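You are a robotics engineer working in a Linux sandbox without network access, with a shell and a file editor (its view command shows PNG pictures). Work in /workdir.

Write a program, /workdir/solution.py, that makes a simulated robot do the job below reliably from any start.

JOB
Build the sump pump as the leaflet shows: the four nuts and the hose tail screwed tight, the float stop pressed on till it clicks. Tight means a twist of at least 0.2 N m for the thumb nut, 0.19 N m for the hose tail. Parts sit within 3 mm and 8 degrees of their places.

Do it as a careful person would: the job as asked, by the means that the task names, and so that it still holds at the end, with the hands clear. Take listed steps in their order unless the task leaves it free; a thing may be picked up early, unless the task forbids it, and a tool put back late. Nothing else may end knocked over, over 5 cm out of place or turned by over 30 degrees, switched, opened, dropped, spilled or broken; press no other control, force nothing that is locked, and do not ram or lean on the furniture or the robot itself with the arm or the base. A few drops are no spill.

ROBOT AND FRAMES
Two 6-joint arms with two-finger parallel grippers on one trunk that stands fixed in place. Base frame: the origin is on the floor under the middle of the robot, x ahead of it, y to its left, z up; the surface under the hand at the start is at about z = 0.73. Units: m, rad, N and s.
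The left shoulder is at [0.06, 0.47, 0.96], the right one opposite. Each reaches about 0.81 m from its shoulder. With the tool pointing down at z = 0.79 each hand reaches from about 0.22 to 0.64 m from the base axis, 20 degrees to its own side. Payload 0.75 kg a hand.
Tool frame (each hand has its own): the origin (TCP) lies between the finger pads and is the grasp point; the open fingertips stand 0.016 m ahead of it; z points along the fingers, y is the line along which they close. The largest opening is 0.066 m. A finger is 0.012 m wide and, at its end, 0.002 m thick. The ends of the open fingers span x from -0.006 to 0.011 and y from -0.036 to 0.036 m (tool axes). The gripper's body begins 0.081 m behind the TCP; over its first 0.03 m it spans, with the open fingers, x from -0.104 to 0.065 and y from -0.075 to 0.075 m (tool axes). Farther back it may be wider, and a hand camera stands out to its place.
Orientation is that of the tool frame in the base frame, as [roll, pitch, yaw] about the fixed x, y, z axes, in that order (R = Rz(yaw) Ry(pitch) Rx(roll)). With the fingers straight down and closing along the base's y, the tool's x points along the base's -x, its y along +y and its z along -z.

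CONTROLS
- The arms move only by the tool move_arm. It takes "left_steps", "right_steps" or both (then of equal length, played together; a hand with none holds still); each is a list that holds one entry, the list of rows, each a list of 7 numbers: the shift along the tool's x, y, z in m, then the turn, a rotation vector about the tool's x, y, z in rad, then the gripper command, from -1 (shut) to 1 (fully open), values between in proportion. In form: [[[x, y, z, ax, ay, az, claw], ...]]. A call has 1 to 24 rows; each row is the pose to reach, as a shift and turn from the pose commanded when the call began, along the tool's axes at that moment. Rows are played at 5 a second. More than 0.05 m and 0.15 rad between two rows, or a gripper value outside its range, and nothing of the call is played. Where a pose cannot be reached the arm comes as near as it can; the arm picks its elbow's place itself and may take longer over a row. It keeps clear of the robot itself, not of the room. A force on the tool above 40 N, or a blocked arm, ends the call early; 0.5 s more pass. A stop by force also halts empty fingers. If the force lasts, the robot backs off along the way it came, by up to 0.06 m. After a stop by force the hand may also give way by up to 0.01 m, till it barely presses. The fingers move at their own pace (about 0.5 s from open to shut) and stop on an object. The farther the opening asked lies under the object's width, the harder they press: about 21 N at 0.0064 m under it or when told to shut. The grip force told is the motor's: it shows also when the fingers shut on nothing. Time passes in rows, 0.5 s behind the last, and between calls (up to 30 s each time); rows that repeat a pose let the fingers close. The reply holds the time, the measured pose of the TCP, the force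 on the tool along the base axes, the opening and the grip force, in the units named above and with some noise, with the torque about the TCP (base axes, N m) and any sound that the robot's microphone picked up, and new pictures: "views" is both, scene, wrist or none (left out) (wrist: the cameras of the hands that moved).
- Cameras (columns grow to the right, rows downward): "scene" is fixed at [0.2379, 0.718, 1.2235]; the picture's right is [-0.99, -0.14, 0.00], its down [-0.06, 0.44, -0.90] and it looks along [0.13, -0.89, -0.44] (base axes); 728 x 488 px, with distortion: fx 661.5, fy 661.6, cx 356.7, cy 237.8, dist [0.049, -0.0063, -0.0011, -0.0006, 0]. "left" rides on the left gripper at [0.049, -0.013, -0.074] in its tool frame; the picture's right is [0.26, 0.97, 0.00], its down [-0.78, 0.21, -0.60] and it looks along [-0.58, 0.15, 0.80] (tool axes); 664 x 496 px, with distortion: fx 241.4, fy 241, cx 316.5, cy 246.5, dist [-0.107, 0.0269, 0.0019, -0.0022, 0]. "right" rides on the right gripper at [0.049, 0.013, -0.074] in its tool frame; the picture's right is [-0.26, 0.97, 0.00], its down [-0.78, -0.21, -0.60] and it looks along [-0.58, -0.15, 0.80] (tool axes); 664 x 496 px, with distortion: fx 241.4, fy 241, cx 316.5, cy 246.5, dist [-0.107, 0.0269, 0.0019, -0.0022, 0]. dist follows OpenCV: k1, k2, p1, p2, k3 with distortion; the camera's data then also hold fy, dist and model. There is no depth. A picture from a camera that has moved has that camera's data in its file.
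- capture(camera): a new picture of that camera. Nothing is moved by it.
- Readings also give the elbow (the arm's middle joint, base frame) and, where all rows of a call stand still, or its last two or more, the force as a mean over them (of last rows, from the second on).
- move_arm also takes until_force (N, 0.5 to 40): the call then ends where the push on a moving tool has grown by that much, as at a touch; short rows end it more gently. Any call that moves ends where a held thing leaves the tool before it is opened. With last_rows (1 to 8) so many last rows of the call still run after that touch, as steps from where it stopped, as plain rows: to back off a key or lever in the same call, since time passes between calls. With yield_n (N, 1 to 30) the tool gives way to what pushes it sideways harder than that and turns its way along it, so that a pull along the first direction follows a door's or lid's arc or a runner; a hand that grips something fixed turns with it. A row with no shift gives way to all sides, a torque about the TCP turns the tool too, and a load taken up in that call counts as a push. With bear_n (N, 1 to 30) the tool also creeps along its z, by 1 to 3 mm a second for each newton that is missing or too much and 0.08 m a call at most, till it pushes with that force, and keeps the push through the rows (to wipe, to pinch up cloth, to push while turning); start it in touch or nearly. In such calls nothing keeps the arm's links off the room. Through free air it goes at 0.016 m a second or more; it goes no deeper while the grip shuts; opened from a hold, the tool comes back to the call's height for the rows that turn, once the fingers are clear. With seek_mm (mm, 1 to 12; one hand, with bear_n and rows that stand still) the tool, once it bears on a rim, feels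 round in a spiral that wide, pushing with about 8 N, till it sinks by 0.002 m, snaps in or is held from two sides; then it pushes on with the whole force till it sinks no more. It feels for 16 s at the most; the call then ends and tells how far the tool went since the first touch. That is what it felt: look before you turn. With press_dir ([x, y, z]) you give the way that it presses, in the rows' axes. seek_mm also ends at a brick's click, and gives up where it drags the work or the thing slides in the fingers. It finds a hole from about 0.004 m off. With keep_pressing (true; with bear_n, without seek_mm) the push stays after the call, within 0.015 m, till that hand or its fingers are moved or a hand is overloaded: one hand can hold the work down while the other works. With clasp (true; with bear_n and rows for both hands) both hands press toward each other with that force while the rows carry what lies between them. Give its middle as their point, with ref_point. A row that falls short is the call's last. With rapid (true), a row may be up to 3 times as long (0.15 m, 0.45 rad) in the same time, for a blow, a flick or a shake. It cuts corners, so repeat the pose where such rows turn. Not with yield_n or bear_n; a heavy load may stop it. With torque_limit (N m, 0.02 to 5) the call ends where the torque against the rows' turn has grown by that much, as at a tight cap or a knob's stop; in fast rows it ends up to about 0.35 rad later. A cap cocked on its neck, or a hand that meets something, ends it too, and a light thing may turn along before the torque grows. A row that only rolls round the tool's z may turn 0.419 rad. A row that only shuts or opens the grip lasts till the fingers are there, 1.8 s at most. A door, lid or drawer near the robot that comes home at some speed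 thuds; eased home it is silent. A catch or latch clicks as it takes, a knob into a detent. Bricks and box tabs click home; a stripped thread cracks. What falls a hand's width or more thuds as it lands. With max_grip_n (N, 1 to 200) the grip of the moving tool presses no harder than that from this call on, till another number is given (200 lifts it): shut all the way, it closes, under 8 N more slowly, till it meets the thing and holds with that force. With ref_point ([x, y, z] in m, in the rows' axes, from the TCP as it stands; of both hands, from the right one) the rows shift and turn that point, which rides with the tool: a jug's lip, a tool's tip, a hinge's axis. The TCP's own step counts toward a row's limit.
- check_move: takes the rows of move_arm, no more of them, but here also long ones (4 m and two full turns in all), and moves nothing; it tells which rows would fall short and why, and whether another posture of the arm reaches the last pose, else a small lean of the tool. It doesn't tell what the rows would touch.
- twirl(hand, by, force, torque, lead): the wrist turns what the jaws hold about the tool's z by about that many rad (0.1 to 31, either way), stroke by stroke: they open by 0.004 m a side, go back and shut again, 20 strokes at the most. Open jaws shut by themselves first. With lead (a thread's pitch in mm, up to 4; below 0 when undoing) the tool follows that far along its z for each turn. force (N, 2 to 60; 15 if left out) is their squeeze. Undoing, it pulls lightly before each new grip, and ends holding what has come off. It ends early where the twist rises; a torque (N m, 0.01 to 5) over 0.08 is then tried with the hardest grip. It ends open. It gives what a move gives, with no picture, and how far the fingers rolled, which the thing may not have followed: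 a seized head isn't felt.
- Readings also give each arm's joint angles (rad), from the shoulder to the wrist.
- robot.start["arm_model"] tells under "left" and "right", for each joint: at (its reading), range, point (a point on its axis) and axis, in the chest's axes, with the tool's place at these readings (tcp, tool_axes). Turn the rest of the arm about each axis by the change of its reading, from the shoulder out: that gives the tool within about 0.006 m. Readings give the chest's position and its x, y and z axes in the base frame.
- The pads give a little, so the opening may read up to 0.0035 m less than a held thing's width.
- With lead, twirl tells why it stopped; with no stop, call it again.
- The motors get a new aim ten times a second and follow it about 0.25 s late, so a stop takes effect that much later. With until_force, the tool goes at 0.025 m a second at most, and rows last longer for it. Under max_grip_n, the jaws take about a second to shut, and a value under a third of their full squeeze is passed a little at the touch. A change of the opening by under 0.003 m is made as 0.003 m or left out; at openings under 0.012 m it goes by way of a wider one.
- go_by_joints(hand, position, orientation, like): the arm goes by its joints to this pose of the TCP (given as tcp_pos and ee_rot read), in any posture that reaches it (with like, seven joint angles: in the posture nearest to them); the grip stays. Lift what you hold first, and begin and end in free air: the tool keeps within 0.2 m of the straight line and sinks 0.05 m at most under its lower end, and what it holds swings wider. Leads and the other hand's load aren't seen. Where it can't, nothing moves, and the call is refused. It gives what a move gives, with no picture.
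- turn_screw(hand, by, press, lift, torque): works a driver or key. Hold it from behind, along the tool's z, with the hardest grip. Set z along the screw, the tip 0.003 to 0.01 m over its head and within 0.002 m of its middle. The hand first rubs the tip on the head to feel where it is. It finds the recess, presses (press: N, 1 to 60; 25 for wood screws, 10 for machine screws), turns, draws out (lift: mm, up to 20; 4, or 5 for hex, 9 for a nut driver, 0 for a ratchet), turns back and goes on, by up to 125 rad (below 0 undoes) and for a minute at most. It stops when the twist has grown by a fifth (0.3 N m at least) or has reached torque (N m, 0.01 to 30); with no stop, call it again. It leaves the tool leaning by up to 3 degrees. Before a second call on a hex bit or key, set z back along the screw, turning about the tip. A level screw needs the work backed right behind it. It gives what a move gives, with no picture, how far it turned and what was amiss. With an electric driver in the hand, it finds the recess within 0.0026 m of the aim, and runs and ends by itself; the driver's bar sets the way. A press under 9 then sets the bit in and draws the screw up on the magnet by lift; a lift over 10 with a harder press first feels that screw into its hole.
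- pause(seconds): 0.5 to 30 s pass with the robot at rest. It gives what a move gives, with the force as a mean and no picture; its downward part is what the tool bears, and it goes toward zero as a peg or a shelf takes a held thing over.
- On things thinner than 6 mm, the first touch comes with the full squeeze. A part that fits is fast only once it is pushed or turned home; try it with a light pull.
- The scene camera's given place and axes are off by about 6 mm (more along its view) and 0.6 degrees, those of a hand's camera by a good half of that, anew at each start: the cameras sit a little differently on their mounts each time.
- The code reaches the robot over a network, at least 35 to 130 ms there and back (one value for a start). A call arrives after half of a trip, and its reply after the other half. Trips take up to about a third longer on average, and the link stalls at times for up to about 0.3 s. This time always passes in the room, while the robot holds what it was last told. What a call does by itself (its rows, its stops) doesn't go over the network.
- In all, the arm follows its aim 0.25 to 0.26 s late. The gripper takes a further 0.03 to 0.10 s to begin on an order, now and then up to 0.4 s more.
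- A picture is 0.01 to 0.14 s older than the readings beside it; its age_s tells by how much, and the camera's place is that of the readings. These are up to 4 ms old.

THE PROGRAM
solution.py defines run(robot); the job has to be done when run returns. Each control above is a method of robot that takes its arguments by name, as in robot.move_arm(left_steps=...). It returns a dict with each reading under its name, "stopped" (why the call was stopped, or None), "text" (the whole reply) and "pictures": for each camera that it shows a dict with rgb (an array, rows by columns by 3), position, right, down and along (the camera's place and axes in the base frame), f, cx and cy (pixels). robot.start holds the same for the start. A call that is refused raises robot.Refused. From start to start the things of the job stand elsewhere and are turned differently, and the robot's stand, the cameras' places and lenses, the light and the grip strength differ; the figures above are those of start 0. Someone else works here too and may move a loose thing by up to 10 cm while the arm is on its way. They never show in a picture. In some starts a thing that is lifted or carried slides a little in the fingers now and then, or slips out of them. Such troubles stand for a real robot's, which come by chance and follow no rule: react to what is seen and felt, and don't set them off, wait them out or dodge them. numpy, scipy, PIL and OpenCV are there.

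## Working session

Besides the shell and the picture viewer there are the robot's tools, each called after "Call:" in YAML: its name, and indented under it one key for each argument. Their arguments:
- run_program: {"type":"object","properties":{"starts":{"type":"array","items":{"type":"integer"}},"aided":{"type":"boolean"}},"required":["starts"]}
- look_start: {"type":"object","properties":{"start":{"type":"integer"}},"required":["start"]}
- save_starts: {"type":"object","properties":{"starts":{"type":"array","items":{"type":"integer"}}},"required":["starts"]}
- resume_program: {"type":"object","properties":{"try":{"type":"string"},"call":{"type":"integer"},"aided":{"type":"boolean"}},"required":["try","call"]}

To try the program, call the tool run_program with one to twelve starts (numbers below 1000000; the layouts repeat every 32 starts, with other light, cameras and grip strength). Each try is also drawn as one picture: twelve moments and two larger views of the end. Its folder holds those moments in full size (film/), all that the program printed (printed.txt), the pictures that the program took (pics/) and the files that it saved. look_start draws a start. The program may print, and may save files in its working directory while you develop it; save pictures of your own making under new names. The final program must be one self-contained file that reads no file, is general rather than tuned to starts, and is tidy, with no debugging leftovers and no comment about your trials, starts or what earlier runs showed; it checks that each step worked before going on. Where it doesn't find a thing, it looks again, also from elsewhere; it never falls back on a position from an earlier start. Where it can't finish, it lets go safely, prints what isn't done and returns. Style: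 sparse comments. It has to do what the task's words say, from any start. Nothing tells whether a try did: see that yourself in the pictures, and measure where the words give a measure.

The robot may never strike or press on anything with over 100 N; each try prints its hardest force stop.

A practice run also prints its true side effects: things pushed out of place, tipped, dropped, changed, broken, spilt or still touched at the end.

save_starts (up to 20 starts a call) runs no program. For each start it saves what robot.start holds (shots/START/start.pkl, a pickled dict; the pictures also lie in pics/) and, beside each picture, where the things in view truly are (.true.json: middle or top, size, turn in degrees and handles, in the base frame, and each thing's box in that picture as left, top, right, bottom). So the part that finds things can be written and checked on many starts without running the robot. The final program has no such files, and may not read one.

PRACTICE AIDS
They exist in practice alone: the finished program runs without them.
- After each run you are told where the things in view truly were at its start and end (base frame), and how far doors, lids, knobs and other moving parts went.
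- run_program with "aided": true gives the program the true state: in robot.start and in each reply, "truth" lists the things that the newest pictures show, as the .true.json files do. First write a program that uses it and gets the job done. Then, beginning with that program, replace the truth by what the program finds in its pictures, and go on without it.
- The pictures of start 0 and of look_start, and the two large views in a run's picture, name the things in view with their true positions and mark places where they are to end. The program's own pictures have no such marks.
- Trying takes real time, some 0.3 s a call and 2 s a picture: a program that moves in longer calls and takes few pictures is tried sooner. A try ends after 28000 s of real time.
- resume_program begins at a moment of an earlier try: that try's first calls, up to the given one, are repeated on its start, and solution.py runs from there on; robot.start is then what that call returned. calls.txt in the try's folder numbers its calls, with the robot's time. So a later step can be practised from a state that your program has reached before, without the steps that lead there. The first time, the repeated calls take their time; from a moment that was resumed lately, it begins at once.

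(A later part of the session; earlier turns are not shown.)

Call:
run_program:
  starts: [224,225,226,227,228,229,230,231,236,239]

```text
start 224: the program ran to its end; ended at 2478 s after 1738 calls; force stops 0; side effects: none; picture: runs/051_start224/film.png
truly, at the start (base frame, m): pump foot middle [0.427, -0.157, 0.794], turned -89.0 degrees; inlet screen middle [0.55, -0.043, 0.75], turned -95.0 degrees; ceramic shaft middle [0.571, -0.101, 0.779], turned -89.0 degrees; thrust bush middle [0.319, -0.136, 0.746], turned 70.0 degrees; pump casing middle [0.581, 0.185, 0.764], turned 168.0 degrees; impeller middle [0.536, -0.171, 0.764], turned 13.0 degrees; casing seal middle [0.568, -0.311, 0.754], turned -89.0 degrees; pump motor middle [0.543, -0.533, 0.781], turned 164.0 degrees; stud washer middle [0.425, 0.01, 0.751], turned -89.0 degrees; stud washer middle [0.425, 0.062, 0.751], turned -89.0 degrees; stud washer middle [0.37, 0.009, 0.751], turned -89.0 degrees; stud washer middle [0.37, 0.061, 0.751], turned -89.0 degrees; check valve middle [0.316, 0.163, 0.759], turned 38.0 degrees; switch float middle [0.414, -0.515, 0.76], turned -21.0 degrees; thumb nut middle [0.336, -0.453, 0.749], turned -96.0 degrees; thumb nut middle [0.392, -0.398, 0.749], turned 144.0 degrees
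truly, at the end (base frame, m): pump foot middle [0.426, -0.159, 0.794], turned -90.0 degrees; inlet screen middle [0.427, -0.164, 0.762], turned 24.0 degrees; pump casing middle [0.426, -0.189, 0.794], turned -90.0 degrees; pump motor middle [0.426, -0.163, 0.835], turned -90.0 degrees; stud washer middle [0.38, -0.117, 0.803], turned 1.0 degrees; stud washer middle [0.378, -0.21, 0.803], turned -62.0 degrees; stud washer middle [0.473, -0.211, 0.803], turned 180.0 degrees; stud washer middle [0.473, -0.117, 0.803], turned -13.0 degrees; check valve middle [0.425, -0.252, 0.809], turned 83.0 degrees; switch float middle [0.427, -0.066, 0.78], turned 37.0 degrees; thumb nut middle [0.379, -0.211, 0.811], turned 151.0 degrees; thumb nut middle [0.473, -0.211, 0.811], turned 84.0 degrees; thumb nut middle [0.379, -0.117, 0.811], turned 125.0 degrees; thumb nut middle [0.473, -0.117, 0.811], turned 50.0 degrees; hose tail middle [0.426, -0.252, 0.828], turned -123.0 degrees; float stop middle [0.426, -0.066, 0.845], turned 137.0 degrees
Fitted the ceramic shaft.
Fitted the inlet screen.
Fitted the thrust bush.
Trying again: the pump casing is not seen in the fingers.
Trying again: the pump casing is not where it was.
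Fitted the pump casing.
Trying again: the impeller does not go in.
Fitted the impeller.
Fitted the casing seal.
Trying again: the pump motor has to be aimed anew.
Fitted the pump motor.
Fitted the stud washer.
Fitted the stud washer.
Trying again: the stud washer does not go in.
Fitted the stud washer.
Fitted the stud washer.
Fitted the thumb nut, at 0.21 N m.
Trying again: the thumb nut withstands only 0.19 N m.
Fitted the thumb nut, at 0.25 N m.
Fitted the thumb nut, at 0.20 N m.
Fitted the thumb nut, at 0.21 N m.
Fitted the check valve.
Fitted the hose tail, at 0.21 N m.
Fitted the switch float.
Fitted the float stop.
The pump is built.

start 225: the program ran to its end; ended at 2406 s after 1729 calls; force stops 0; side effects: none; picture: runs/051_start225/film.png
truly, at the start (base frame, m): pump foot middle [0.402, -0.032, 0.794], turned -90.0 degrees; inlet screen middle [0.524, 0.08, 0.75], turned 148.0 degrees; ceramic shaft middle [0.547, 0.022, 0.779], turned -90.0 degrees; thrust bush middle [0.299, 0.166, 0.746], turned -25.0 degrees; pump casing middle [0.517, 0.257, 0.764], turned 73.0 degrees; impeller middle [0.519, -0.099, 0.764], turned 45.0 degrees; casing seal middle [0.541, -0.188, 0.754], turned -90.0 degrees; pump motor middle [0.512, -0.354, 0.781], turned -132.0 degrees; stud washer middle [0.403, 0.135, 0.751], turned -90.0 degrees; stud washer middle [0.403, 0.187, 0.751], turned -90.0 degrees; stud washer middle [0.348, 0.135, 0.751], turned -90.0 degrees; stud washer middle [0.348, 0.187, 0.751], turned -90.0 degrees; check valve middle [0.304, 0.1, 0.759], turned -1.0 degrees; switch float middle [0.331, -0.422, 0.76], turned -15.0 degrees; thumb nut middle [0.259, -0.141, 0.739], turned -144.0 degrees; thumb nut middle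 [0.26, -0.013, 0.743], turned 90.0 degrees
truly, at the end (base frame, m): pump foot middle [0.407, -0.024, 0.794], turned -91.0 degrees; inlet screen middle [0.407, -0.03, 0.762], turned 146.0 degrees; pump casing middle [0.407, -0.055, 0.794], turned -91.0 degrees; pump motor middle [0.407, -0.029, 0.835], turned -91.0 degrees; stud washer middle [0.36, 0.018, 0.803], turned -77.0 degrees; stud washer middle [0.454, 0.017, 0.803], turned 29.0 degrees; stud washer middle [0.453, -0.077, 0.803], turned -46.0 degrees; stud washer middle [0.359, -0.075, 0.803], turned 118.0 degrees; switch float middle [0.409, 0.068, 0.78], turned 105.0 degrees; thumb nut middle [0.455, 0.017, 0.811], turned -104.0 degrees; thumb nut middle [0.359, -0.075, 0.811], turned 122.0 degrees; thumb nut middle [0.453, -0.077, 0.811], turned 3.0 degrees; thumb nut middle [0.361, 0.019, 0.811], turned -106.0 degrees; hose tail middle [0.406, -0.118, 0.828], turned 39.0 degrees
Fitted the ceramic shaft.
Fitted the inlet screen.
Fitted the thrust bush.
Fitted the pump casing.
Fitted the impeller.
Fitted the casing seal.
Fitted the pump motor.
Fitted the stud washer.
Trying again: the stud washer does not go in.
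Trying again: the stud washer does not go in.
Fitted the stud washer.
Fitted the stud washer.
Fitted the stud washer.
Trying again: the thumb nut withstands only 0.20 N m.
Fitted the thumb nut, at 0.22 N m.
Fitted the thumb nut, at 0.20 N m.
Fitted the thumb nut, at 0.25 N m.
Trying again: the pump was not seen well.
Trying again: the pump was not seen well.
Fitted the thumb nut, at 0.23 N m.
Fitted the check valve.
Fitted the hose tail, at 0.23 N m.
Fitted the switch float.
Fitted the float stop.
The pump is built.

start 226: the program ran to its end; ended at 2091 s after 1395 calls; force stops 0; side effects: none; picture: runs/051_start226/film.png
truly, at the start (base frame, m): pump foot middle [0.455, -0.077, 0.794], turned -90.0 degrees; inlet screen middle [0.316, 0.13, 0.748], turned -170.0 degrees; ceramic shaft middle [0.6, -0.021, 0.779], turned -90.0 degrees; thrust bush middle [0.558, -0.257, 0.746], turned -138.0 degrees; pump casing middle [0.56, 0.194, 0.764], turned -90.0 degrees; impeller middle [0.458, -0.317, 0.764], turned -38.0 degrees; casing seal middle [0.595, -0.231, 0.754], turned -90.0 degrees; pump motor middle [0.588, -0.447, 0.781], turned -12.0 degrees; stud washer middle [0.455, 0.09, 0.751], turned -90.0 degrees; stud washer middle [0.455, 0.142, 0.751], turned -90.0 degrees; stud washer middle [0.4, 0.09, 0.751], turned -90.0 degrees; stud washer middle [0.4, 0.142, 0.751], turned -90.0 degrees; check valve middle [0.678, 0.201, 0.737], turned -95.0 degrees; switch float middle [0.475, -0.451, 0.76], turned 76.0 degrees; thumb nut middle [0.589, -0.054, 0.749], turned 83.0 degrees; thumb nut middle [0.314, -0.056, 0.739], turned 118.0 degrees
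truly, at the end (base frame, m): pump foot middle [0.424, -0.101, 0.794], turned -106.0 degrees; inlet screen middle [0.422, -0.106, 0.762], turned -36.0 degrees; pump casing middle [0.415, -0.13, 0.794], turned -106.0 degrees; pump motor middle [0.423, -0.105, 0.835], turned -106.0 degrees; stud washer middle [0.48, -0.073, 0.803], turned -16.0 degrees; stud washer middle [0.39, -0.048, 0.803], turned -135.0 degrees; stud washer middle [0.455, -0.164, 0.803], turned -89.0 degrees; check valve middle [0.398, -0.191, 0.809], turned 86.0 degrees; switch float middle [0.45, -0.011, 0.78], turned 136.0 degrees; thumb nut middle [0.364, -0.138, 0.811], turned -76.0 degrees; thumb nut middle [0.48, -0.073, 0.811], turned 141.0 degrees; thumb nut middle [0.455, -0.164, 0.811], turned 26.0 degrees; thumb nut middle [0.39, -0.048, 0.811], turned -82.0 degrees; hose tail middle [0.398, -0.191, 0.828], turned -15.0 degrees; float stop middle [0.449, -0.011, 0.845], turned 43.0 degrees
Fitted the ceramic shaft.
Fitted the inlet screen.
Fitted the thrust bush.
Trying again: the left arm: stopped in row 9 (left hand): the held thing left the tool; the commanded pose is now the measured one.
Fitted the pump casing.
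Fitted the impeller.
Fitted the casing seal.
Fitted the pump motor.
Fitted the stud washer.
Fitted the stud washer.
Fitted the stud washer.
Trying again: the stud washer has flipped in the fingers.
Fitted the stud washer.
Fitted the thumb nut, at 0.30 N m.
Fitted the thumb nut, at 0.28 N m.
Fitted the thumb nut, at 0.25 N m.
Fitted the thumb nut, at 0.30 N m.
Fitted the check valve.
Fitted the hose tail, at 0.30 N m.
Fitted the switch float.
Fitted the float stop.
The pump is built.

start 227: the program ran to its end; ended at 2303 s after 1586 calls; force stops 0; side effects: none; picture: runs/051_start227/film.png
truly, at the start (base frame, m): pump foot middle [0.399, -0.199, 0.794], turned -1.0 degrees; inlet screen middle [0.578, -0.005, 0.75], turned -89.0 degrees; ceramic shaft middle [0.579, -0.075, 0.779], turned -89.0 degrees; thrust bush middle [0.423, -0.061, 0.746], turned 130.0 degrees; pump casing middle [0.52, 0.144, 0.764], turned 89.0 degrees; impeller middle [0.497, -0.035, 0.764], turned -25.0 degrees; casing seal middle [0.577, -0.285, 0.754], turned -89.0 degrees; pump motor middle [0.549, -0.42, 0.781], turned -89.0 degrees; stud washer middle [0.433, 0.035, 0.751], turned -89.0 degrees; stud washer middle [0.432, 0.087, 0.751], turned -89.0 degrees; stud washer middle [0.378, 0.034, 0.751], turned -89.0 degrees; stud washer middle [0.377, 0.086, 0.751], turned -89.0 degrees; check valve middle [0.417, 0.162, 0.759], turned -163.0 degrees; switch float middle [0.319, -0.477, 0.76], turned 156.0 degrees; thumb nut middle [0.329, -0.045, 0.749], turned 69.0 degrees; thumb nut middle [0.422, -0.403, 0.749], turned -175.0 degrees
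truly, at the end (base frame, m): pump foot middle [0.398, -0.2, 0.794], turned -3.0 degrees; inlet screen middle [0.404, -0.2, 0.762], turned 117.0 degrees; pump casing middle [0.429, -0.201, 0.794], turned -3.0 degrees; pump motor middle [0.404, -0.2, 0.835], turned -3.0 degrees; stud washer middle [0.359, -0.151, 0.803], turned -153.0 degrees; switch float middle [0.306, -0.196, 0.78], turned -87.0 degrees; thumb nut middle [0.453, -0.156, 0.811], turned 28.0 degrees; thumb nut middle [0.354, -0.245, 0.811], turned -164.0 degrees; thumb nut middle [0.448, -0.25, 0.811], turned 17.0 degrees; thumb nut middle [0.359, -0.151, 0.811], turned 68.0 degrees; hose tail middle [0.492, -0.205, 0.828], turned -74.0 degrees; float stop middle [0.306, -0.195, 0.845], turned -33.0 degrees; sump pump board middle [0.465, -0.136, 0.742], turned -89.0 degrees
Fitted the ceramic shaft.
Fitted the inlet screen.
Fitted the thrust bush.
Trying again: the left arm: stopped in row 11 (left hand): the held thing left the tool; the commanded pose is now the measured one.
Fitted the pump casing.
Fitted the impeller.
Fitted the casing seal.
Fitted the pump motor.
Fitted the stud washer.
Fitted the stud washer.
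Fitted the stud washer.
Trying again: the stud washer does not go in.
Fitted the stud washer.
Trying again: the thumb nut withstands only 0.19 N m.
Fitted the thumb nut, at 0.20 N m.
Trying again: the right arm: stopped in row 1 (right hand): the held thing left the tool; the commanded pose is now the measured one.
Fitted the thumb nut, at 0.22 N m.
Fitted the thumb nut, at 0.20 N m.
Trying again: the thumb nut withstands only 0.20 N m.
Fitted the thumb nut, at 0.21 N m.
Fitted the check valve.
Fitted the hose tail, at 0.22 N m.
Fitted the switch float.
Fitted the float stop.
The pump is built.

start 228: the program ran to its end; ended at 2759 s after 1870 calls; force stops 0; side effects: none; picture: runs/051_start228/film.png
truly, at the start (base frame, m): pump foot middle [0.453, 0.025, 0.794], turned -90.0 degrees; inlet screen middle [0.598, 0.15, 0.75], turned -90.0 degrees; ceramic shaft middle [0.598, 0.08, 0.779], turned -90.0 degrees; thrust bush middle [0.526, 0.171, 0.746], turned 131.0 degrees; pump casing middle [0.565, 0.292, 0.764], turned 108.0 degrees; impeller middle [0.324, 0.067, 0.764], turned 19.0 degrees; casing seal middle [0.593, -0.13, 0.754], turned -90.0 degrees; pump motor middle [0.573, -0.303, 0.781], turned 81.0 degrees; stud washer middle [0.453, 0.192, 0.751], turned -90.0 degrees; stud washer middle [0.453, 0.244, 0.751], turned -90.0 degrees; stud washer middle [0.398, 0.192, 0.751], turned -90.0 degrees; stud washer middle [0.398, 0.244, 0.751], turned -90.0 degrees; check valve middle [0.289, 0.154, 0.737], turned -78.0 degrees; switch float middle [0.284, -0.332, 0.751], turned 87.0 degrees; thumb nut middle [0.324, -0.062, 0.749], turned -24.0 degrees; thumb nut middle [0.507, -0.188, 0.749], turned -52.0 degrees
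truly, at the end (base frame, m): pump foot middle [0.447, 0.023, 0.794], turned -91.0 degrees; inlet screen middle [0.447, 0.018, 0.762], turned -121.0 degrees; pump casing middle [0.446, -0.008, 0.794], turned -91.0 degrees; pump motor middle [0.447, 0.018, 0.835], turned -91.0 degrees; stud washer middle [0.401, 0.065, 0.803], turned -121.0 degrees; stud washer middle [0.399, -0.028, 0.803], turned 119.0 degrees; stud washer middle [0.494, 0.064, 0.803], turned 14.0 degrees; switch float middle [0.448, 0.115, 0.78], turned -176.0 degrees; thumb nut middle [0.4, 0.065, 0.811], turned -85.0 degrees; thumb nut middle [0.494, 0.064, 0.811], turned -5.0 degrees; thumb nut middle [0.399, -0.029, 0.811], turned -149.0 degrees; hose tail middle [0.445, -0.071, 0.828], turned -2.0 degrees; float stop middle [0.448, 0.116, 0.845], turned -35.0 degrees
Fitted the ceramic shaft.
Trying again: the inlet screen is not where it was.
Fitted the inlet screen.
Fitted the thrust bush.
Fitted the pump casing.
Fitted the impeller.
Fitted the casing seal.
Fitted the pump motor.
Trying again: the stud washer has to be aimed anew.
Fitted the stud washer.
Fitted the stud washer.
Fitted the stud washer.
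Fitted the stud washer.
Fitted the thumb nut, at 0.20 N m.
Trying again: the thumb nut withstands only 0.17 N m.
Fitted the thumb nut, at 0.22 N m.
Fitted the thumb nut, at 0.23 N m.
Trying again: the thumb nut withstands only 0.19 N m.
Fitted the thumb nut, at 0.22 N m.
Fitted the check valve.
Fitted the hose tail, at 0.23 N m.
Fitted the switch float.
Fitted the float stop.
The pump is built.

start 229: the program ran to its end; ended at 1898 s after 1275 calls; force stops 0; side effects: none; picture: runs/051_start229/film.png
truly, at the start (base frame, m): pump foot middle [0.453, -0.175, 0.794], turned -90.0 degrees; inlet screen middle [0.329, -0.089, 0.75], turned 39.0 degrees; ceramic shaft middle [0.598, -0.12, 0.779], turned -90.0 degrees; thrust bush middle [0.601, -0.328, 0.746], turned 19.0 degrees; pump casing middle [0.558, 0.095, 0.764], turned -90.0 degrees; impeller middle [0.617, -0.18, 0.764], turned 38.0 degrees; casing seal middle [0.593, -0.33, 0.754], turned -90.0 degrees; pump motor middle [0.596, -0.506, 0.781], turned -93.0 degrees; stud washer middle [0.453, -0.008, 0.751], turned -90.0 degrees; stud washer middle [0.453, 0.044, 0.751], turned -90.0 degrees; stud washer middle [0.398, -0.008, 0.751], turned -90.0 degrees; stud washer middle [0.398, 0.044, 0.751], turned -90.0 degrees; check valve middle [0.401, 0.181, 0.759], turned -103.0 degrees; switch float middle [0.433, -0.616, 0.751], turned -2.0 degrees; thumb nut middle [0.551, -0.212, 0.749], turned -106.0 degrees; thumb nut middle [0.627, -0.266, 0.749], turned -88.0 degrees
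truly, at the end (base frame, m): pump foot middle [0.454, -0.176, 0.794], turned -91.0 degrees; inlet screen middle [0.455, -0.18, 0.762], turned 22.0 degrees; pump casing middle [0.454, -0.207, 0.794], turned -91.0 degrees; pump motor middle [0.455, -0.181, 0.835], turned -91.0 degrees; stud washer middle [0.408, -0.134, 0.803], turned 164.0 degrees; switch float middle [0.456, -0.082, 0.78], turned -50.0 degrees; thumb nut middle [0.5, -0.229, 0.811], turned 167.0 degrees; thumb nut middle [0.502, -0.135, 0.811], turned -134.0 degrees; thumb nut middle [0.408, -0.133, 0.811], turned -101.0 degrees; thumb nut middle [0.406, -0.227, 0.811], turned 57.0 degrees; hose tail middle [0.453, -0.27, 0.828], turned -114.0 degrees; float stop middle [0.456, -0.083, 0.845], turned -154.0 degrees; sump pump board middle [0.483, -0.18, 0.742], turned -90.0 degrees
Fitted the ceramic shaft.
Fitted the inlet screen.
Trying again: something is in the way of the fingers at the thrust bush.
Fitted the thrust bush.
Fitted the pump casing.
Fitted the impeller.
Fitted the casing seal.
Fitted the pump motor.
Fitted the stud washer.
Trying again: the stud washer does not go in.
Fitted the stud washer.
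Fitted the stud washer.
Fitted the stud washer.
Fitted the thumb nut, at 0.33 N m.
Fitted the thumb nut, at 0.31 N m.
Fitted the thumb nut, at 0.32 N m.
Fitted the thumb nut, at 0.31 N m.
Fitted the check valve.
Fitted the hose tail, at 0.35 N m.
Fitted the switch float.
Fitted the float stop.
The pump is built.

start 230: the program ran to its end; ended at 2541 s after 1814 calls; force stops 0; side effects: none; picture: runs/051_start230/film.png
truly, at the start (base frame, m): pump foot middle [0.45, -0.047, 0.794], turned -91.0 degrees; inlet screen middle [0.33, 0.114, 0.75], turned 11.0 degrees; ceramic shaft middle [0.596, 0.006, 0.779], turned -91.0 degrees; thrust bush middle [0.574, -0.145, 0.746], turned 167.0 degrees; pump casing middle [0.559, 0.221, 0.764], turned -91.0 degrees; impeller middle [0.504, -0.227, 0.764], turned 164.0 degrees; casing seal middle [0.588, -0.204, 0.754], turned -91.0 degrees; pump motor middle [0.585, -0.38, 0.781], turned 29.0 degrees; stud washer middle [0.452, 0.12, 0.751], turned -91.0 degrees; stud washer middle [0.453, 0.172, 0.751], turned -91.0 degrees; stud washer middle [0.397, 0.121, 0.751], turned -91.0 degrees; stud washer middle [0.398, 0.173, 0.751], turned -91.0 degrees; check valve middle [0.354, -0.09, 0.759], turned -12.0 degrees; switch float middle [0.344, -0.403, 0.76], turned -158.0 degrees; thumb nut middle [0.328, -0.008, 0.749], turned -162.0 degrees; thumb nut middle [0.401, -0.383, 0.749], turned -101.0 degrees
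truly, at the end (base frame, m): pump foot middle [0.448, -0.049, 0.794], turned -93.0 degrees; inlet screen middle [0.448, -0.053, 0.762], turned -7.0 degrees; pump casing middle [0.447, -0.08, 0.794], turned -93.0 degrees; pump motor middle [0.448, -0.053, 0.835], turned -93.0 degrees; stud washer middle [0.497, -0.009, 0.803], turned -95.0 degrees; stud washer middle [0.403, -0.005, 0.803], turned -78.0 degrees; stud washer middle [0.492, -0.103, 0.803], turned -70.0 degrees; stud washer middle [0.399, -0.099, 0.803], turned 116.0 degrees; switch float middle [0.453, 0.044, 0.78], turned -25.0 degrees; thumb nut middle [0.403, -0.005, 0.811], turned -164.0 degrees; thumb nut middle [0.399, -0.099, 0.811], turned 68.0 degrees; thumb nut middle [0.493, -0.103, 0.811], turned -133.0 degrees; thumb nut middle [0.497, -0.009, 0.811], turned 36.0 degrees; hose tail middle [0.444, -0.143, 0.828], turned 177.0 degrees; float stop middle [0.452, 0.044, 0.845], turned -159.0 degrees
Fitted the ceramic shaft.
Fitted the inlet screen.
Fitted the thrust bush.
Fitted the pump casing.
Fitted the impeller.
Fitted the casing seal.
Fitted the pump motor.
Fitted the stud washer.
Fitted the stud washer.
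Fitted the stud washer.
Fitted the stud washer.
Trying again: the thumb nut withstands only 0.20 N m.
Fitted the thumb nut, at 0.23 N m.
Fitted the thumb nut, at 0.21 N m.
Fitted the thumb nut, at 0.26 N m.
Fitted the thumb nut, at 0.23 N m.
Trying again: the check valve does not go in.
Fitted the check valve.
Fitted the hose tail, at 0.23 N m.
Fitted the switch float.
Fitted the float stop.
The pump is built.

start 231: the program ran to its end; ended at 1779 s after 1247 calls; force stops 0; side effects: none; picture: runs/051_start231/film.png
truly, at the start (base frame, m): pump foot middle [0.403, -0.125, 0.794], turned -90.0 degrees; inlet screen middle [0.285, -0.006, 0.75], turned 98.0 degrees; ceramic shaft middle [0.548, -0.07, 0.779], turned -90.0 degrees; thrust bush middle [0.514, -0.041, 0.746], turned -118.0 degrees; pump casing middle [0.527, 0.142, 0.764], turned -90.0 degrees; impeller middle [0.397, -0.344, 0.764], turned -174.0 degrees; casing seal middle [0.543, -0.28, 0.754], turned -90.0 degrees; pump motor middle [0.471, -0.494, 0.781], turned 75.0 degrees; stud washer middle [0.403, 0.042, 0.751], turned -90.0 degrees; stud washer middle [0.403, 0.094, 0.751], turned -90.0 degrees; stud washer middle [0.348, 0.042, 0.751], turned -90.0 degrees; stud washer middle [0.348, 0.094, 0.751], turned -90.0 degrees; check valve middle [0.285, -0.074, 0.759], turned -72.0 degrees; switch float middle [0.294, -0.279, 0.76], turned -72.0 degrees; thumb nut middle [0.46, -0.295, 0.749], turned 130.0 degrees; thumb nut middle [0.576, -0.124, 0.749], turned -5.0 degrees
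truly, at the end (base frame, m): pump foot middle [0.402, -0.127, 0.794], turned -92.0 degrees; inlet screen middle [0.402, -0.132, 0.762], turned 81.0 degrees; pump casing middle [0.401, -0.158, 0.794], turned -92.0 degrees; pump motor middle [0.402, -0.133, 0.835], turned -92.0 degrees; stud washer middle [0.45, -0.087, 0.803], turned 117.0 degrees; stud washer middle [0.353, -0.177, 0.803], turned -167.0 degrees; stud washer middle [0.447, -0.181, 0.803], turned 58.0 degrees; stud washer middle [0.356, -0.084, 0.803], turned -122.0 degrees; check valve middle [0.398, -0.221, 0.809], turned -102.0 degrees; switch float middle [0.405, -0.034, 0.78], turned -89.0 degrees; thumb nut middle [0.447, -0.181, 0.811], turned 74.0 degrees; thumb nut middle [0.45, -0.087, 0.811], turned -5.0 degrees; thumb nut middle [0.353, -0.178, 0.811], turned -51.0 degrees; thumb nut middle [0.356, -0.084, 0.811], turned 132.0 degrees; hose tail middle [0.399, -0.221, 0.828], turned 29.0 degrees; float stop middle [0.405, -0.034, 0.845], turned 112.0 degrees
Fitted the ceramic shaft.
Fitted the inlet screen.
Fitted the thrust bush.
Fitted the pump casing.
Fitted the impeller.
Fitted the casing seal.
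Fitted the pump motor.
Fitted the stud washer.
Fitted the stud washer.
Fitted the stud washer.
Fitted the stud washer.
Fitted the thumb nut, at 0.30 N m.
Fitted the thumb nut, at 0.24 N m.
Fitted the thumb nut, at 0.33 N m.
Fitted the thumb nut, at 0.30 N m.
Fitted the check valve.
Fitted the hose tail, at 0.29 N m.
Fitted the switch float.
Fitted the float stop.
The pump is built.

start 236: the program ran to its end; ended at 2364 s after 1655 calls; force stops 0; side effects: none; picture: runs/051_start236/film.png
truly, at the start (base frame, m): pump foot middle [0.494, 0.006, 0.794], turned -91.0 degrees; inlet screen middle [0.643, 0.127, 0.75], turned -91.0 degrees; ceramic shaft middle [0.641, 0.057, 0.779], turned -91.0 degrees; thrust bush middle [0.637, -0.267, 0.746], turned -176.0 degrees; pump casing middle [0.631, 0.326, 0.764], turned -151.0 degrees; impeller middle [0.629, -0.012, 0.764], turned -3.0 degrees; casing seal middle [0.63, -0.153, 0.754], turned -91.0 degrees; pump motor middle [0.538, -0.316, 0.781], turned 85.0 degrees; stud washer middle [0.499, 0.173, 0.751], turned -91.0 degrees; stud washer middle [0.5, 0.224, 0.751], turned -91.0 degrees; stud washer middle [0.444, 0.174, 0.751], turned -91.0 degrees; stud washer middle [0.445, 0.226, 0.751], turned -91.0 degrees; check valve middle [0.471, 0.377, 0.759], turned 91.0 degrees; switch float middle [0.362, -0.28, 0.76], turned 113.0 degrees; thumb nut middle [0.447, -0.217, 0.749], turned 139.0 degrees; thumb nut middle [0.538, -0.179, 0.749], turned -117.0 degrees
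truly, at the end (base frame, m): pump foot middle [0.47, -0.01, 0.794], turned -94.0 degrees; inlet screen middle [0.471, -0.015, 0.762], turned -126.0 degrees; pump casing middle [0.468, -0.04, 0.794], turned -95.0 degrees; pump motor middle [0.47, -0.015, 0.835], turned -95.0 degrees; stud washer middle [0.513, -0.065, 0.803], turned -56.0 degrees; stud washer middle [0.427, 0.036, 0.803], turned -110.0 degrees; stud washer middle [0.52, 0.028, 0.803], turned 54.0 degrees; stud washer middle [0.42, -0.058, 0.803], turned 101.0 degrees; switch float middle [0.478, 0.082, 0.78], turned 64.0 degrees; thumb nut middle [0.427, 0.035, 0.811], turned -70.0 degrees; thumb nut middle [0.419, -0.058, 0.811], turned 51.0 degrees; thumb nut middle [0.513, -0.066, 0.811], turned -147.0 degrees; thumb nut middle [0.52, 0.028, 0.811], turned 19.0 degrees; hose tail middle [0.463, -0.103, 0.828], turned 60.0 degrees; float stop middle [0.478, 0.082, 0.845], turned 121.0 degrees
Fitted the ceramic shaft.
Fitted the inlet screen.
Fitted the thrust bush.
Trying again: the pump casing has to be aimed anew.
Fitted the pump casing.
Fitted the impeller.
Fitted the casing seal.
Fitted the pump motor.
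Fitted the stud washer.
Fitted the stud washer.
Fitted the stud washer.
Fitted the stud washer.
Fitted the thumb nut, at 0.24 N m.
Fitted the thumb nut, at 0.25 N m.
Fitted the thumb nut, at 0.26 N m.
Fitted the thumb nut, at 0.22 N m.
Fitted the check valve.
Fitted the hose tail, at 0.23 N m.
Fitted the switch float.
Fitted the float stop.
The pump is built.

start 239: the program ran to its end; ended at 2083 s after 1359 calls; force stops 0; side effects: none; picture: runs/051_start239/film.png
truly, at the start (base frame, m): pump foot middle [0.453, -0.075, 0.794], turned -90.0 degrees; inlet screen middle [0.597, 0.05, 0.75], turned -90.0 degrees; ceramic shaft middle [0.597, -0.02, 0.779], turned -90.0 degrees; thrust bush middle [0.623, 0.116, 0.746], turned -13.0 degrees; pump casing middle [0.485, 0.294, 0.764], turned 116.0 degrees; impeller middle [0.306, -0.3, 0.759], turned -155.0 degrees; casing seal middle [0.593, -0.23, 0.754], turned -90.0 degrees; pump motor middle [0.66, -0.386, 0.779], turned 76.0 degrees; stud washer middle [0.452, 0.092, 0.751], turned -90.0 degrees; stud washer middle [0.452, 0.144, 0.751], turned -90.0 degrees; stud washer middle [0.397, 0.091, 0.751], turned -90.0 degrees; stud washer middle [0.397, 0.143, 0.751], turned -90.0 degrees; check valve middle [0.35, 0.139, 0.759], turned -180.0 degrees; switch float middle [0.348, -0.388, 0.76], turned 114.0 degrees; thumb nut middle [0.365, -0.451, 0.749], turned -6.0 degrees; thumb nut middle [0.329, -0.222, 0.749], turned -98.0 degrees
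truly, at the end (base frame, m): pump foot middle [0.422, -0.102, 0.794], turned -92.0 degrees; inlet screen middle [0.422, -0.108, 0.762], turned -47.0 degrees; pump casing middle [0.421, -0.133, 0.794], turned -92.0 degrees; pump motor middle [0.422, -0.106, 0.835], turned -92.0 degrees; stud washer middle [0.377, -0.058, 0.803], turned -123.0 degrees; stud washer middle [0.373, -0.152, 0.803], turned -152.0 degrees; stud washer middle [0.467, -0.155, 0.803], turned -92.0 degrees; stud washer middle [0.47, -0.062, 0.803], turned -2.0 degrees; switch float middle [0.426, -0.008, 0.78], turned 142.0 degrees; thumb nut middle [0.377, -0.058, 0.811], turned 73.0 degrees; thumb nut middle [0.471, -0.062, 0.811], turned -116.0 degrees; thumb nut middle [0.467, -0.156, 0.811], turned 155.0 degrees; thumb nut middle [0.373, -0.152, 0.811], turned 149.0 degrees; hose tail middle [0.419, -0.196, 0.828], turned -124.0 degrees; float stop middle [0.425, -0.009, 0.845], turned -104.0 degrees
Fitted the ceramic shaft.
Fitted the inlet screen.
Fitted the thrust bush.
Fitted the pump casing.
Trying again: the impeller does not go in.
Fitted the impeller.
Fitted the casing seal.
Fitted the pump motor.
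Fitted the stud washer.
Fitted the stud washer.
Fitted the stud washer.
Fitted the stud washer.
Fitted the thumb nut, at 0.31 N m.
Fitted the thumb nut, at 0.33 N m.
Fitted the thumb nut, at 0.41 N m.
Fitted the thumb nut, at 0.32 N m.
Fitted the check valve.
Fitted the hose tail, at 0.33 N m.
Fitted the switch float.
Fitted the float stop.
The pump is built.
```

```bash
cd /workdir; cat > /tmp/last.py <<'E'
import glob,cv2,numpy as np,os
ims=[]
for s in [224,225,226,227,228,229,230,231,236,239]:
    fs=sorted(glob.glob(f'/workdir/runs/051_start{s}/pics/*.png'),key=lambda f:int(os.path.basename(f).split('_')[0]))
    f=fs[-1]; im=cv2.imread(f)
    im=cv2.resize(im[:380,80:560],None,fx=0.9,fy=0.9); cv2.putText(im,str(s),(5,20),0,0.7,(0,255,255),2); ims.append(im)
while len(ims)%4: ims.append(ims[0]*0)
cv2.imwrite('/tmp/m.png',np.vstack([np.hstack(ims[i:i+4]) for i in range(0,len(ims),4)]))
E
python3 /tmp/last.py; cmp solution.py runs/051_start224/solution.py && echo same
```

```text
same
```

View /tmp/m.png

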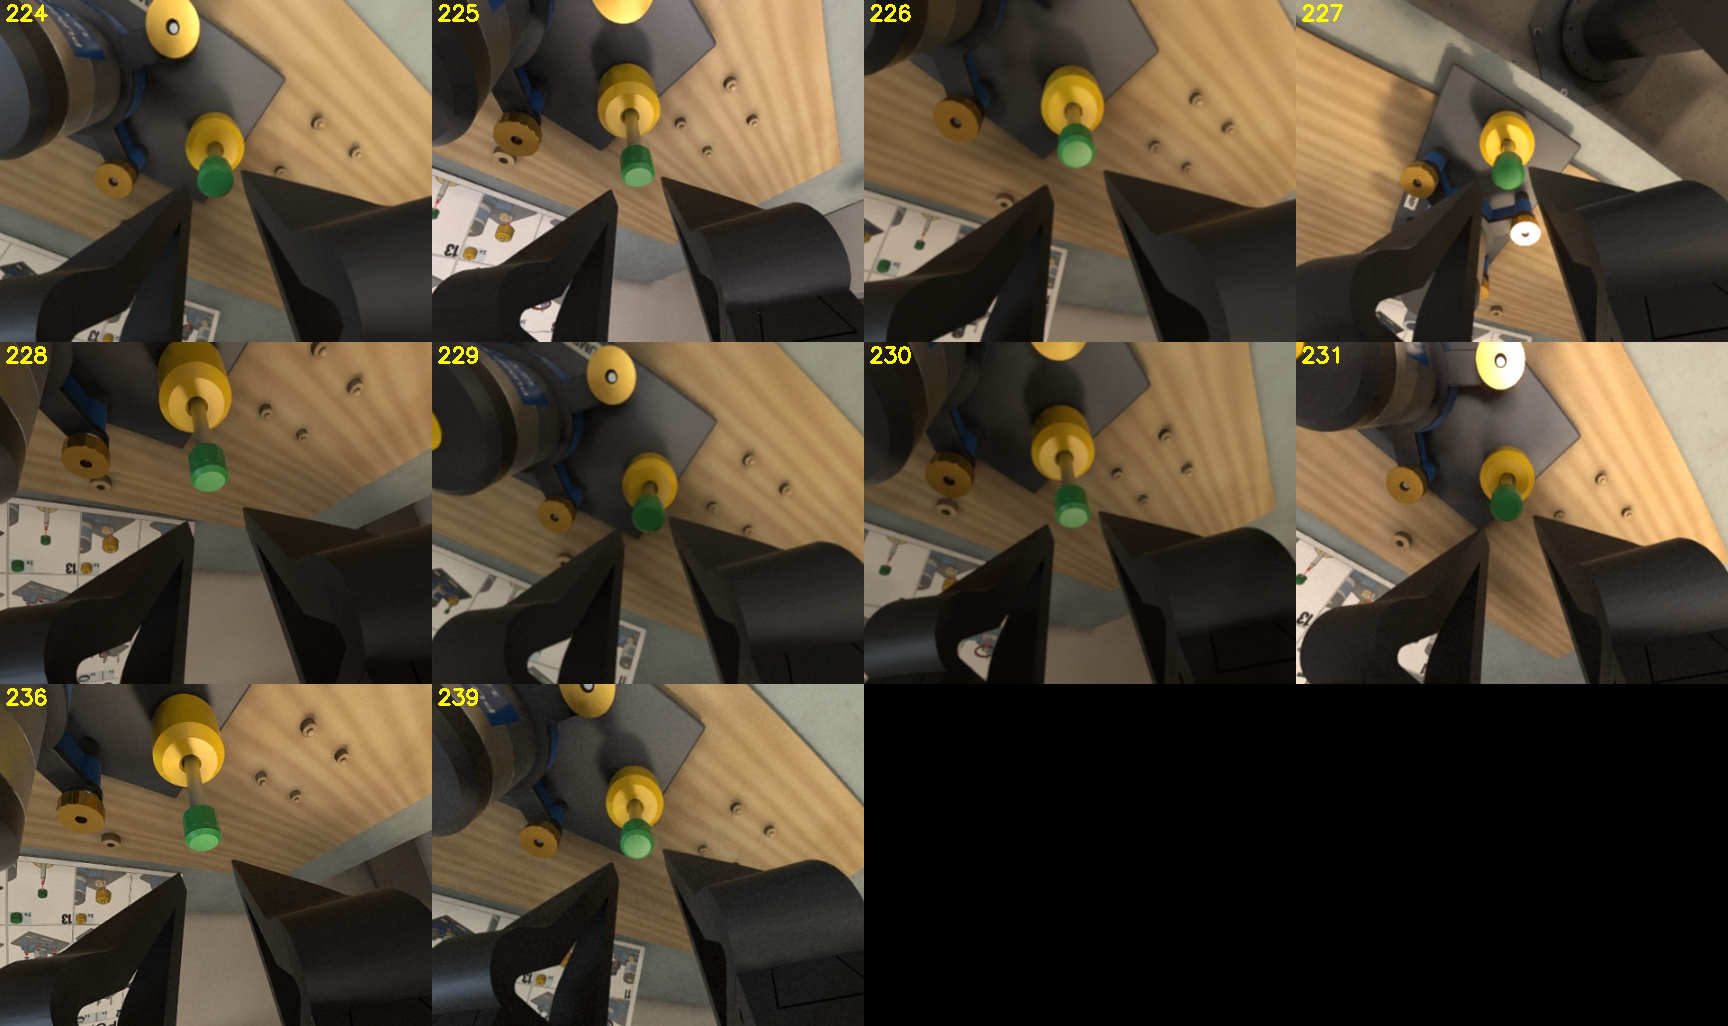

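View /workdir/runs/051_start228/film.png

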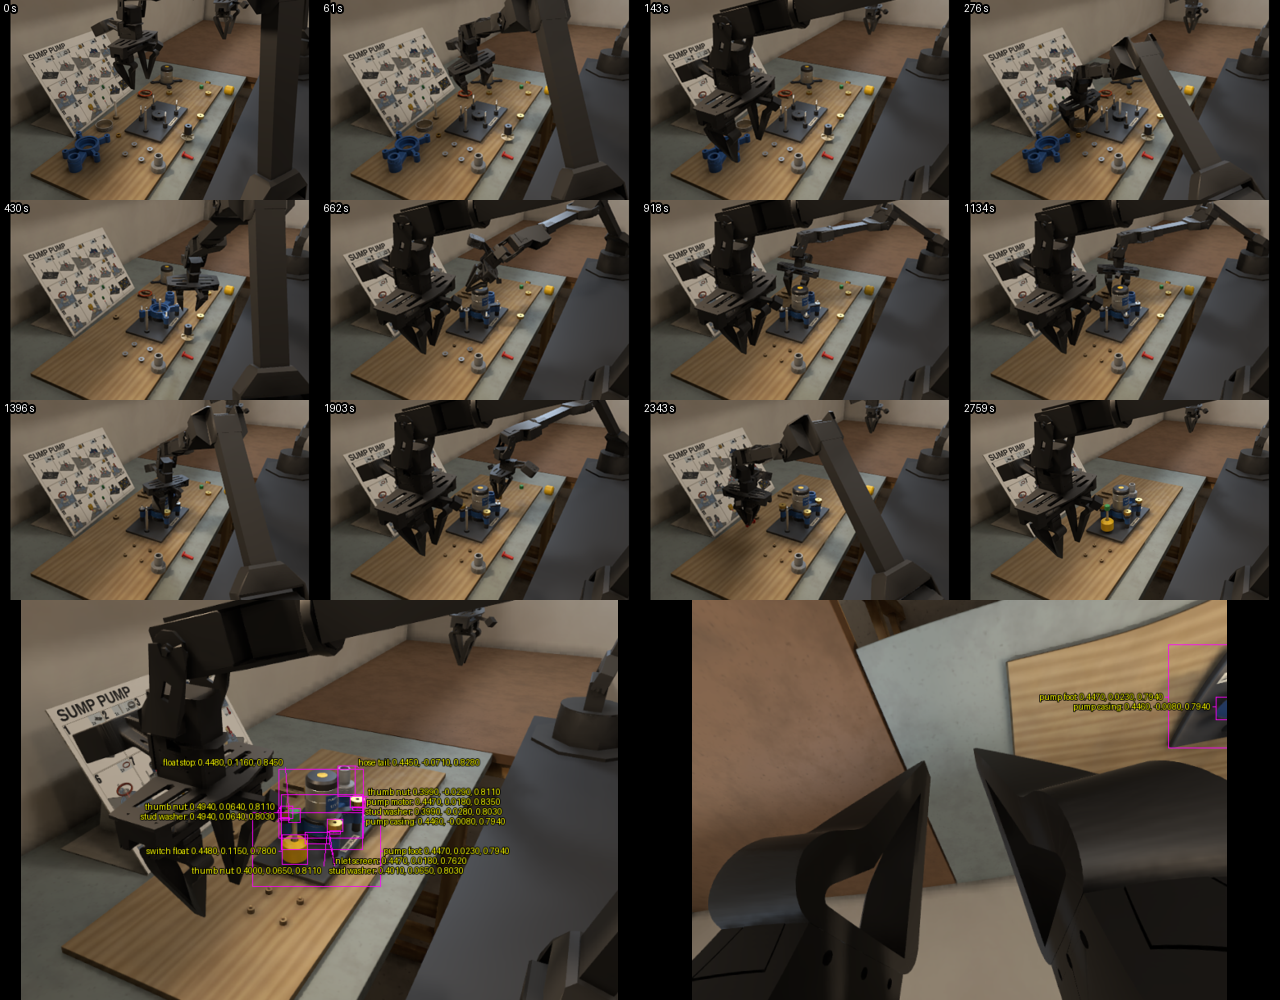

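```bash
cd /workdir; cat > /tmp/l2.py <<'E'
import glob,cv2,numpy as np,os
fs=sorted(glob.glob('/workdir/runs/051_start228/pics/*.png'),key=lambda f:int(os.path.basename(f).split('_')[0]))[-22:-10]
ims=[]
for f in fs:
    im=cv2.resize(cv2.imread(f),(432,322)); cv2.putText(im,os.path.basename(f),(5,20),0,0.6,(0,255,255),2); ims.append(im)
cv2.imwrite('/tmp/m.png',np.vstack([np.hstack(ims[i:i+4]) for i in range(0,len(ims),4)]))
E
python3 /tmp/l2.py
```

```text
(no output)
```

View /tmp/m.png

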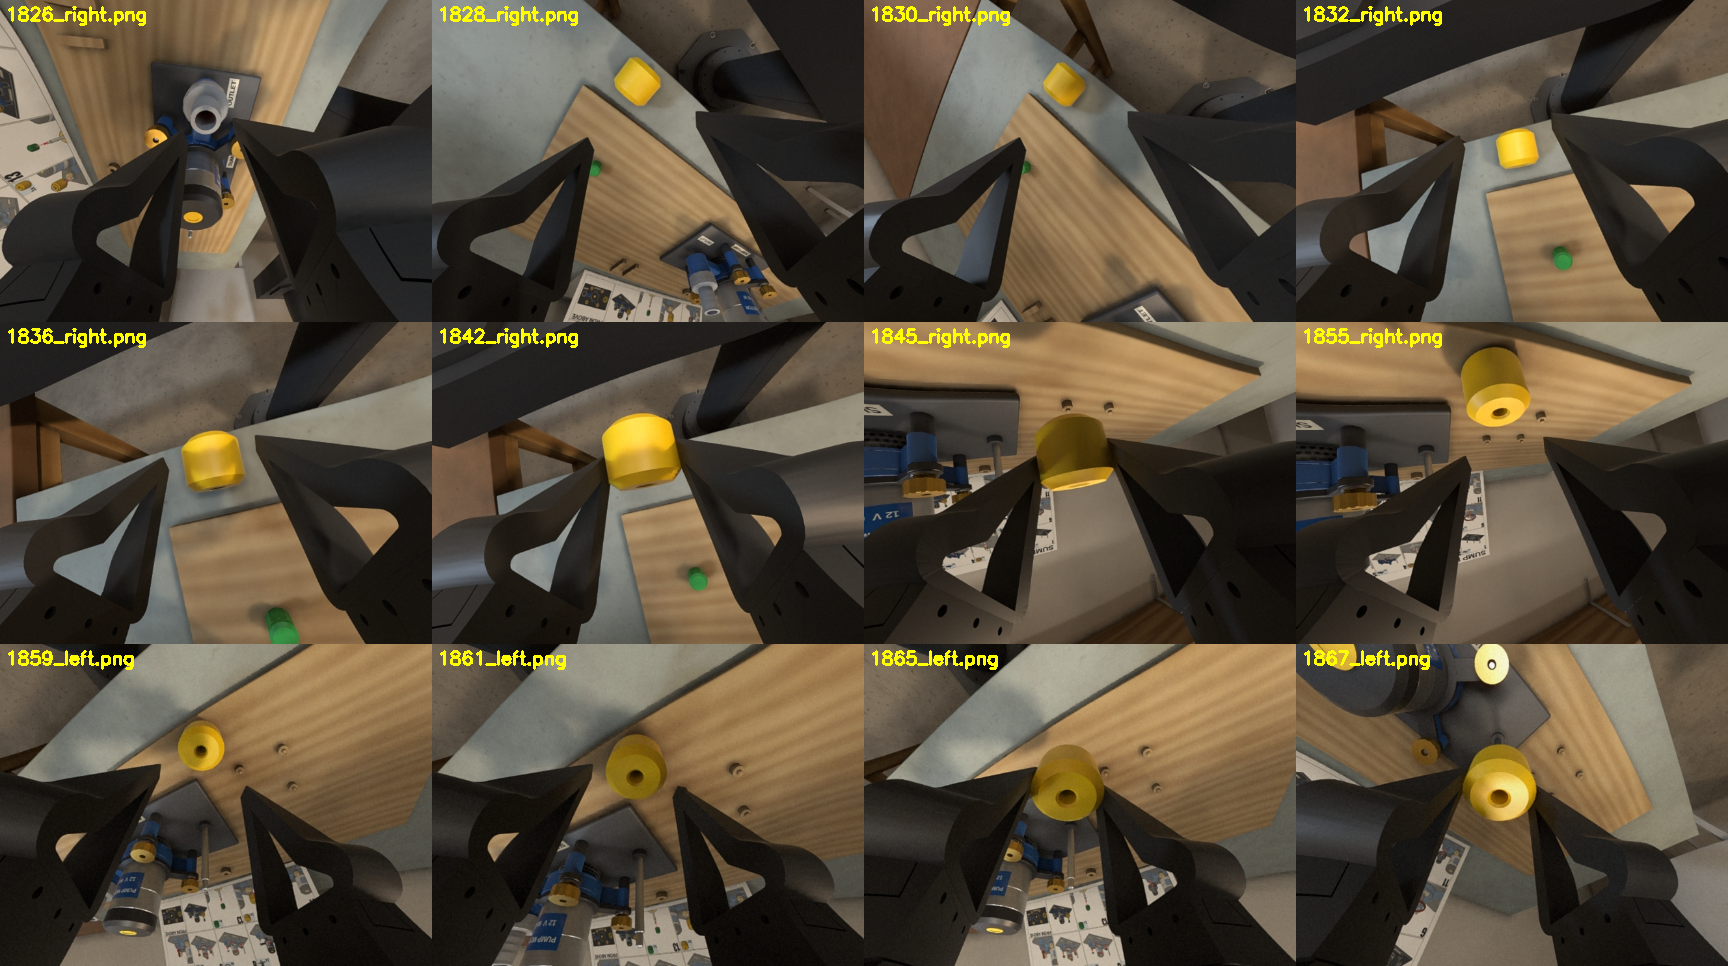

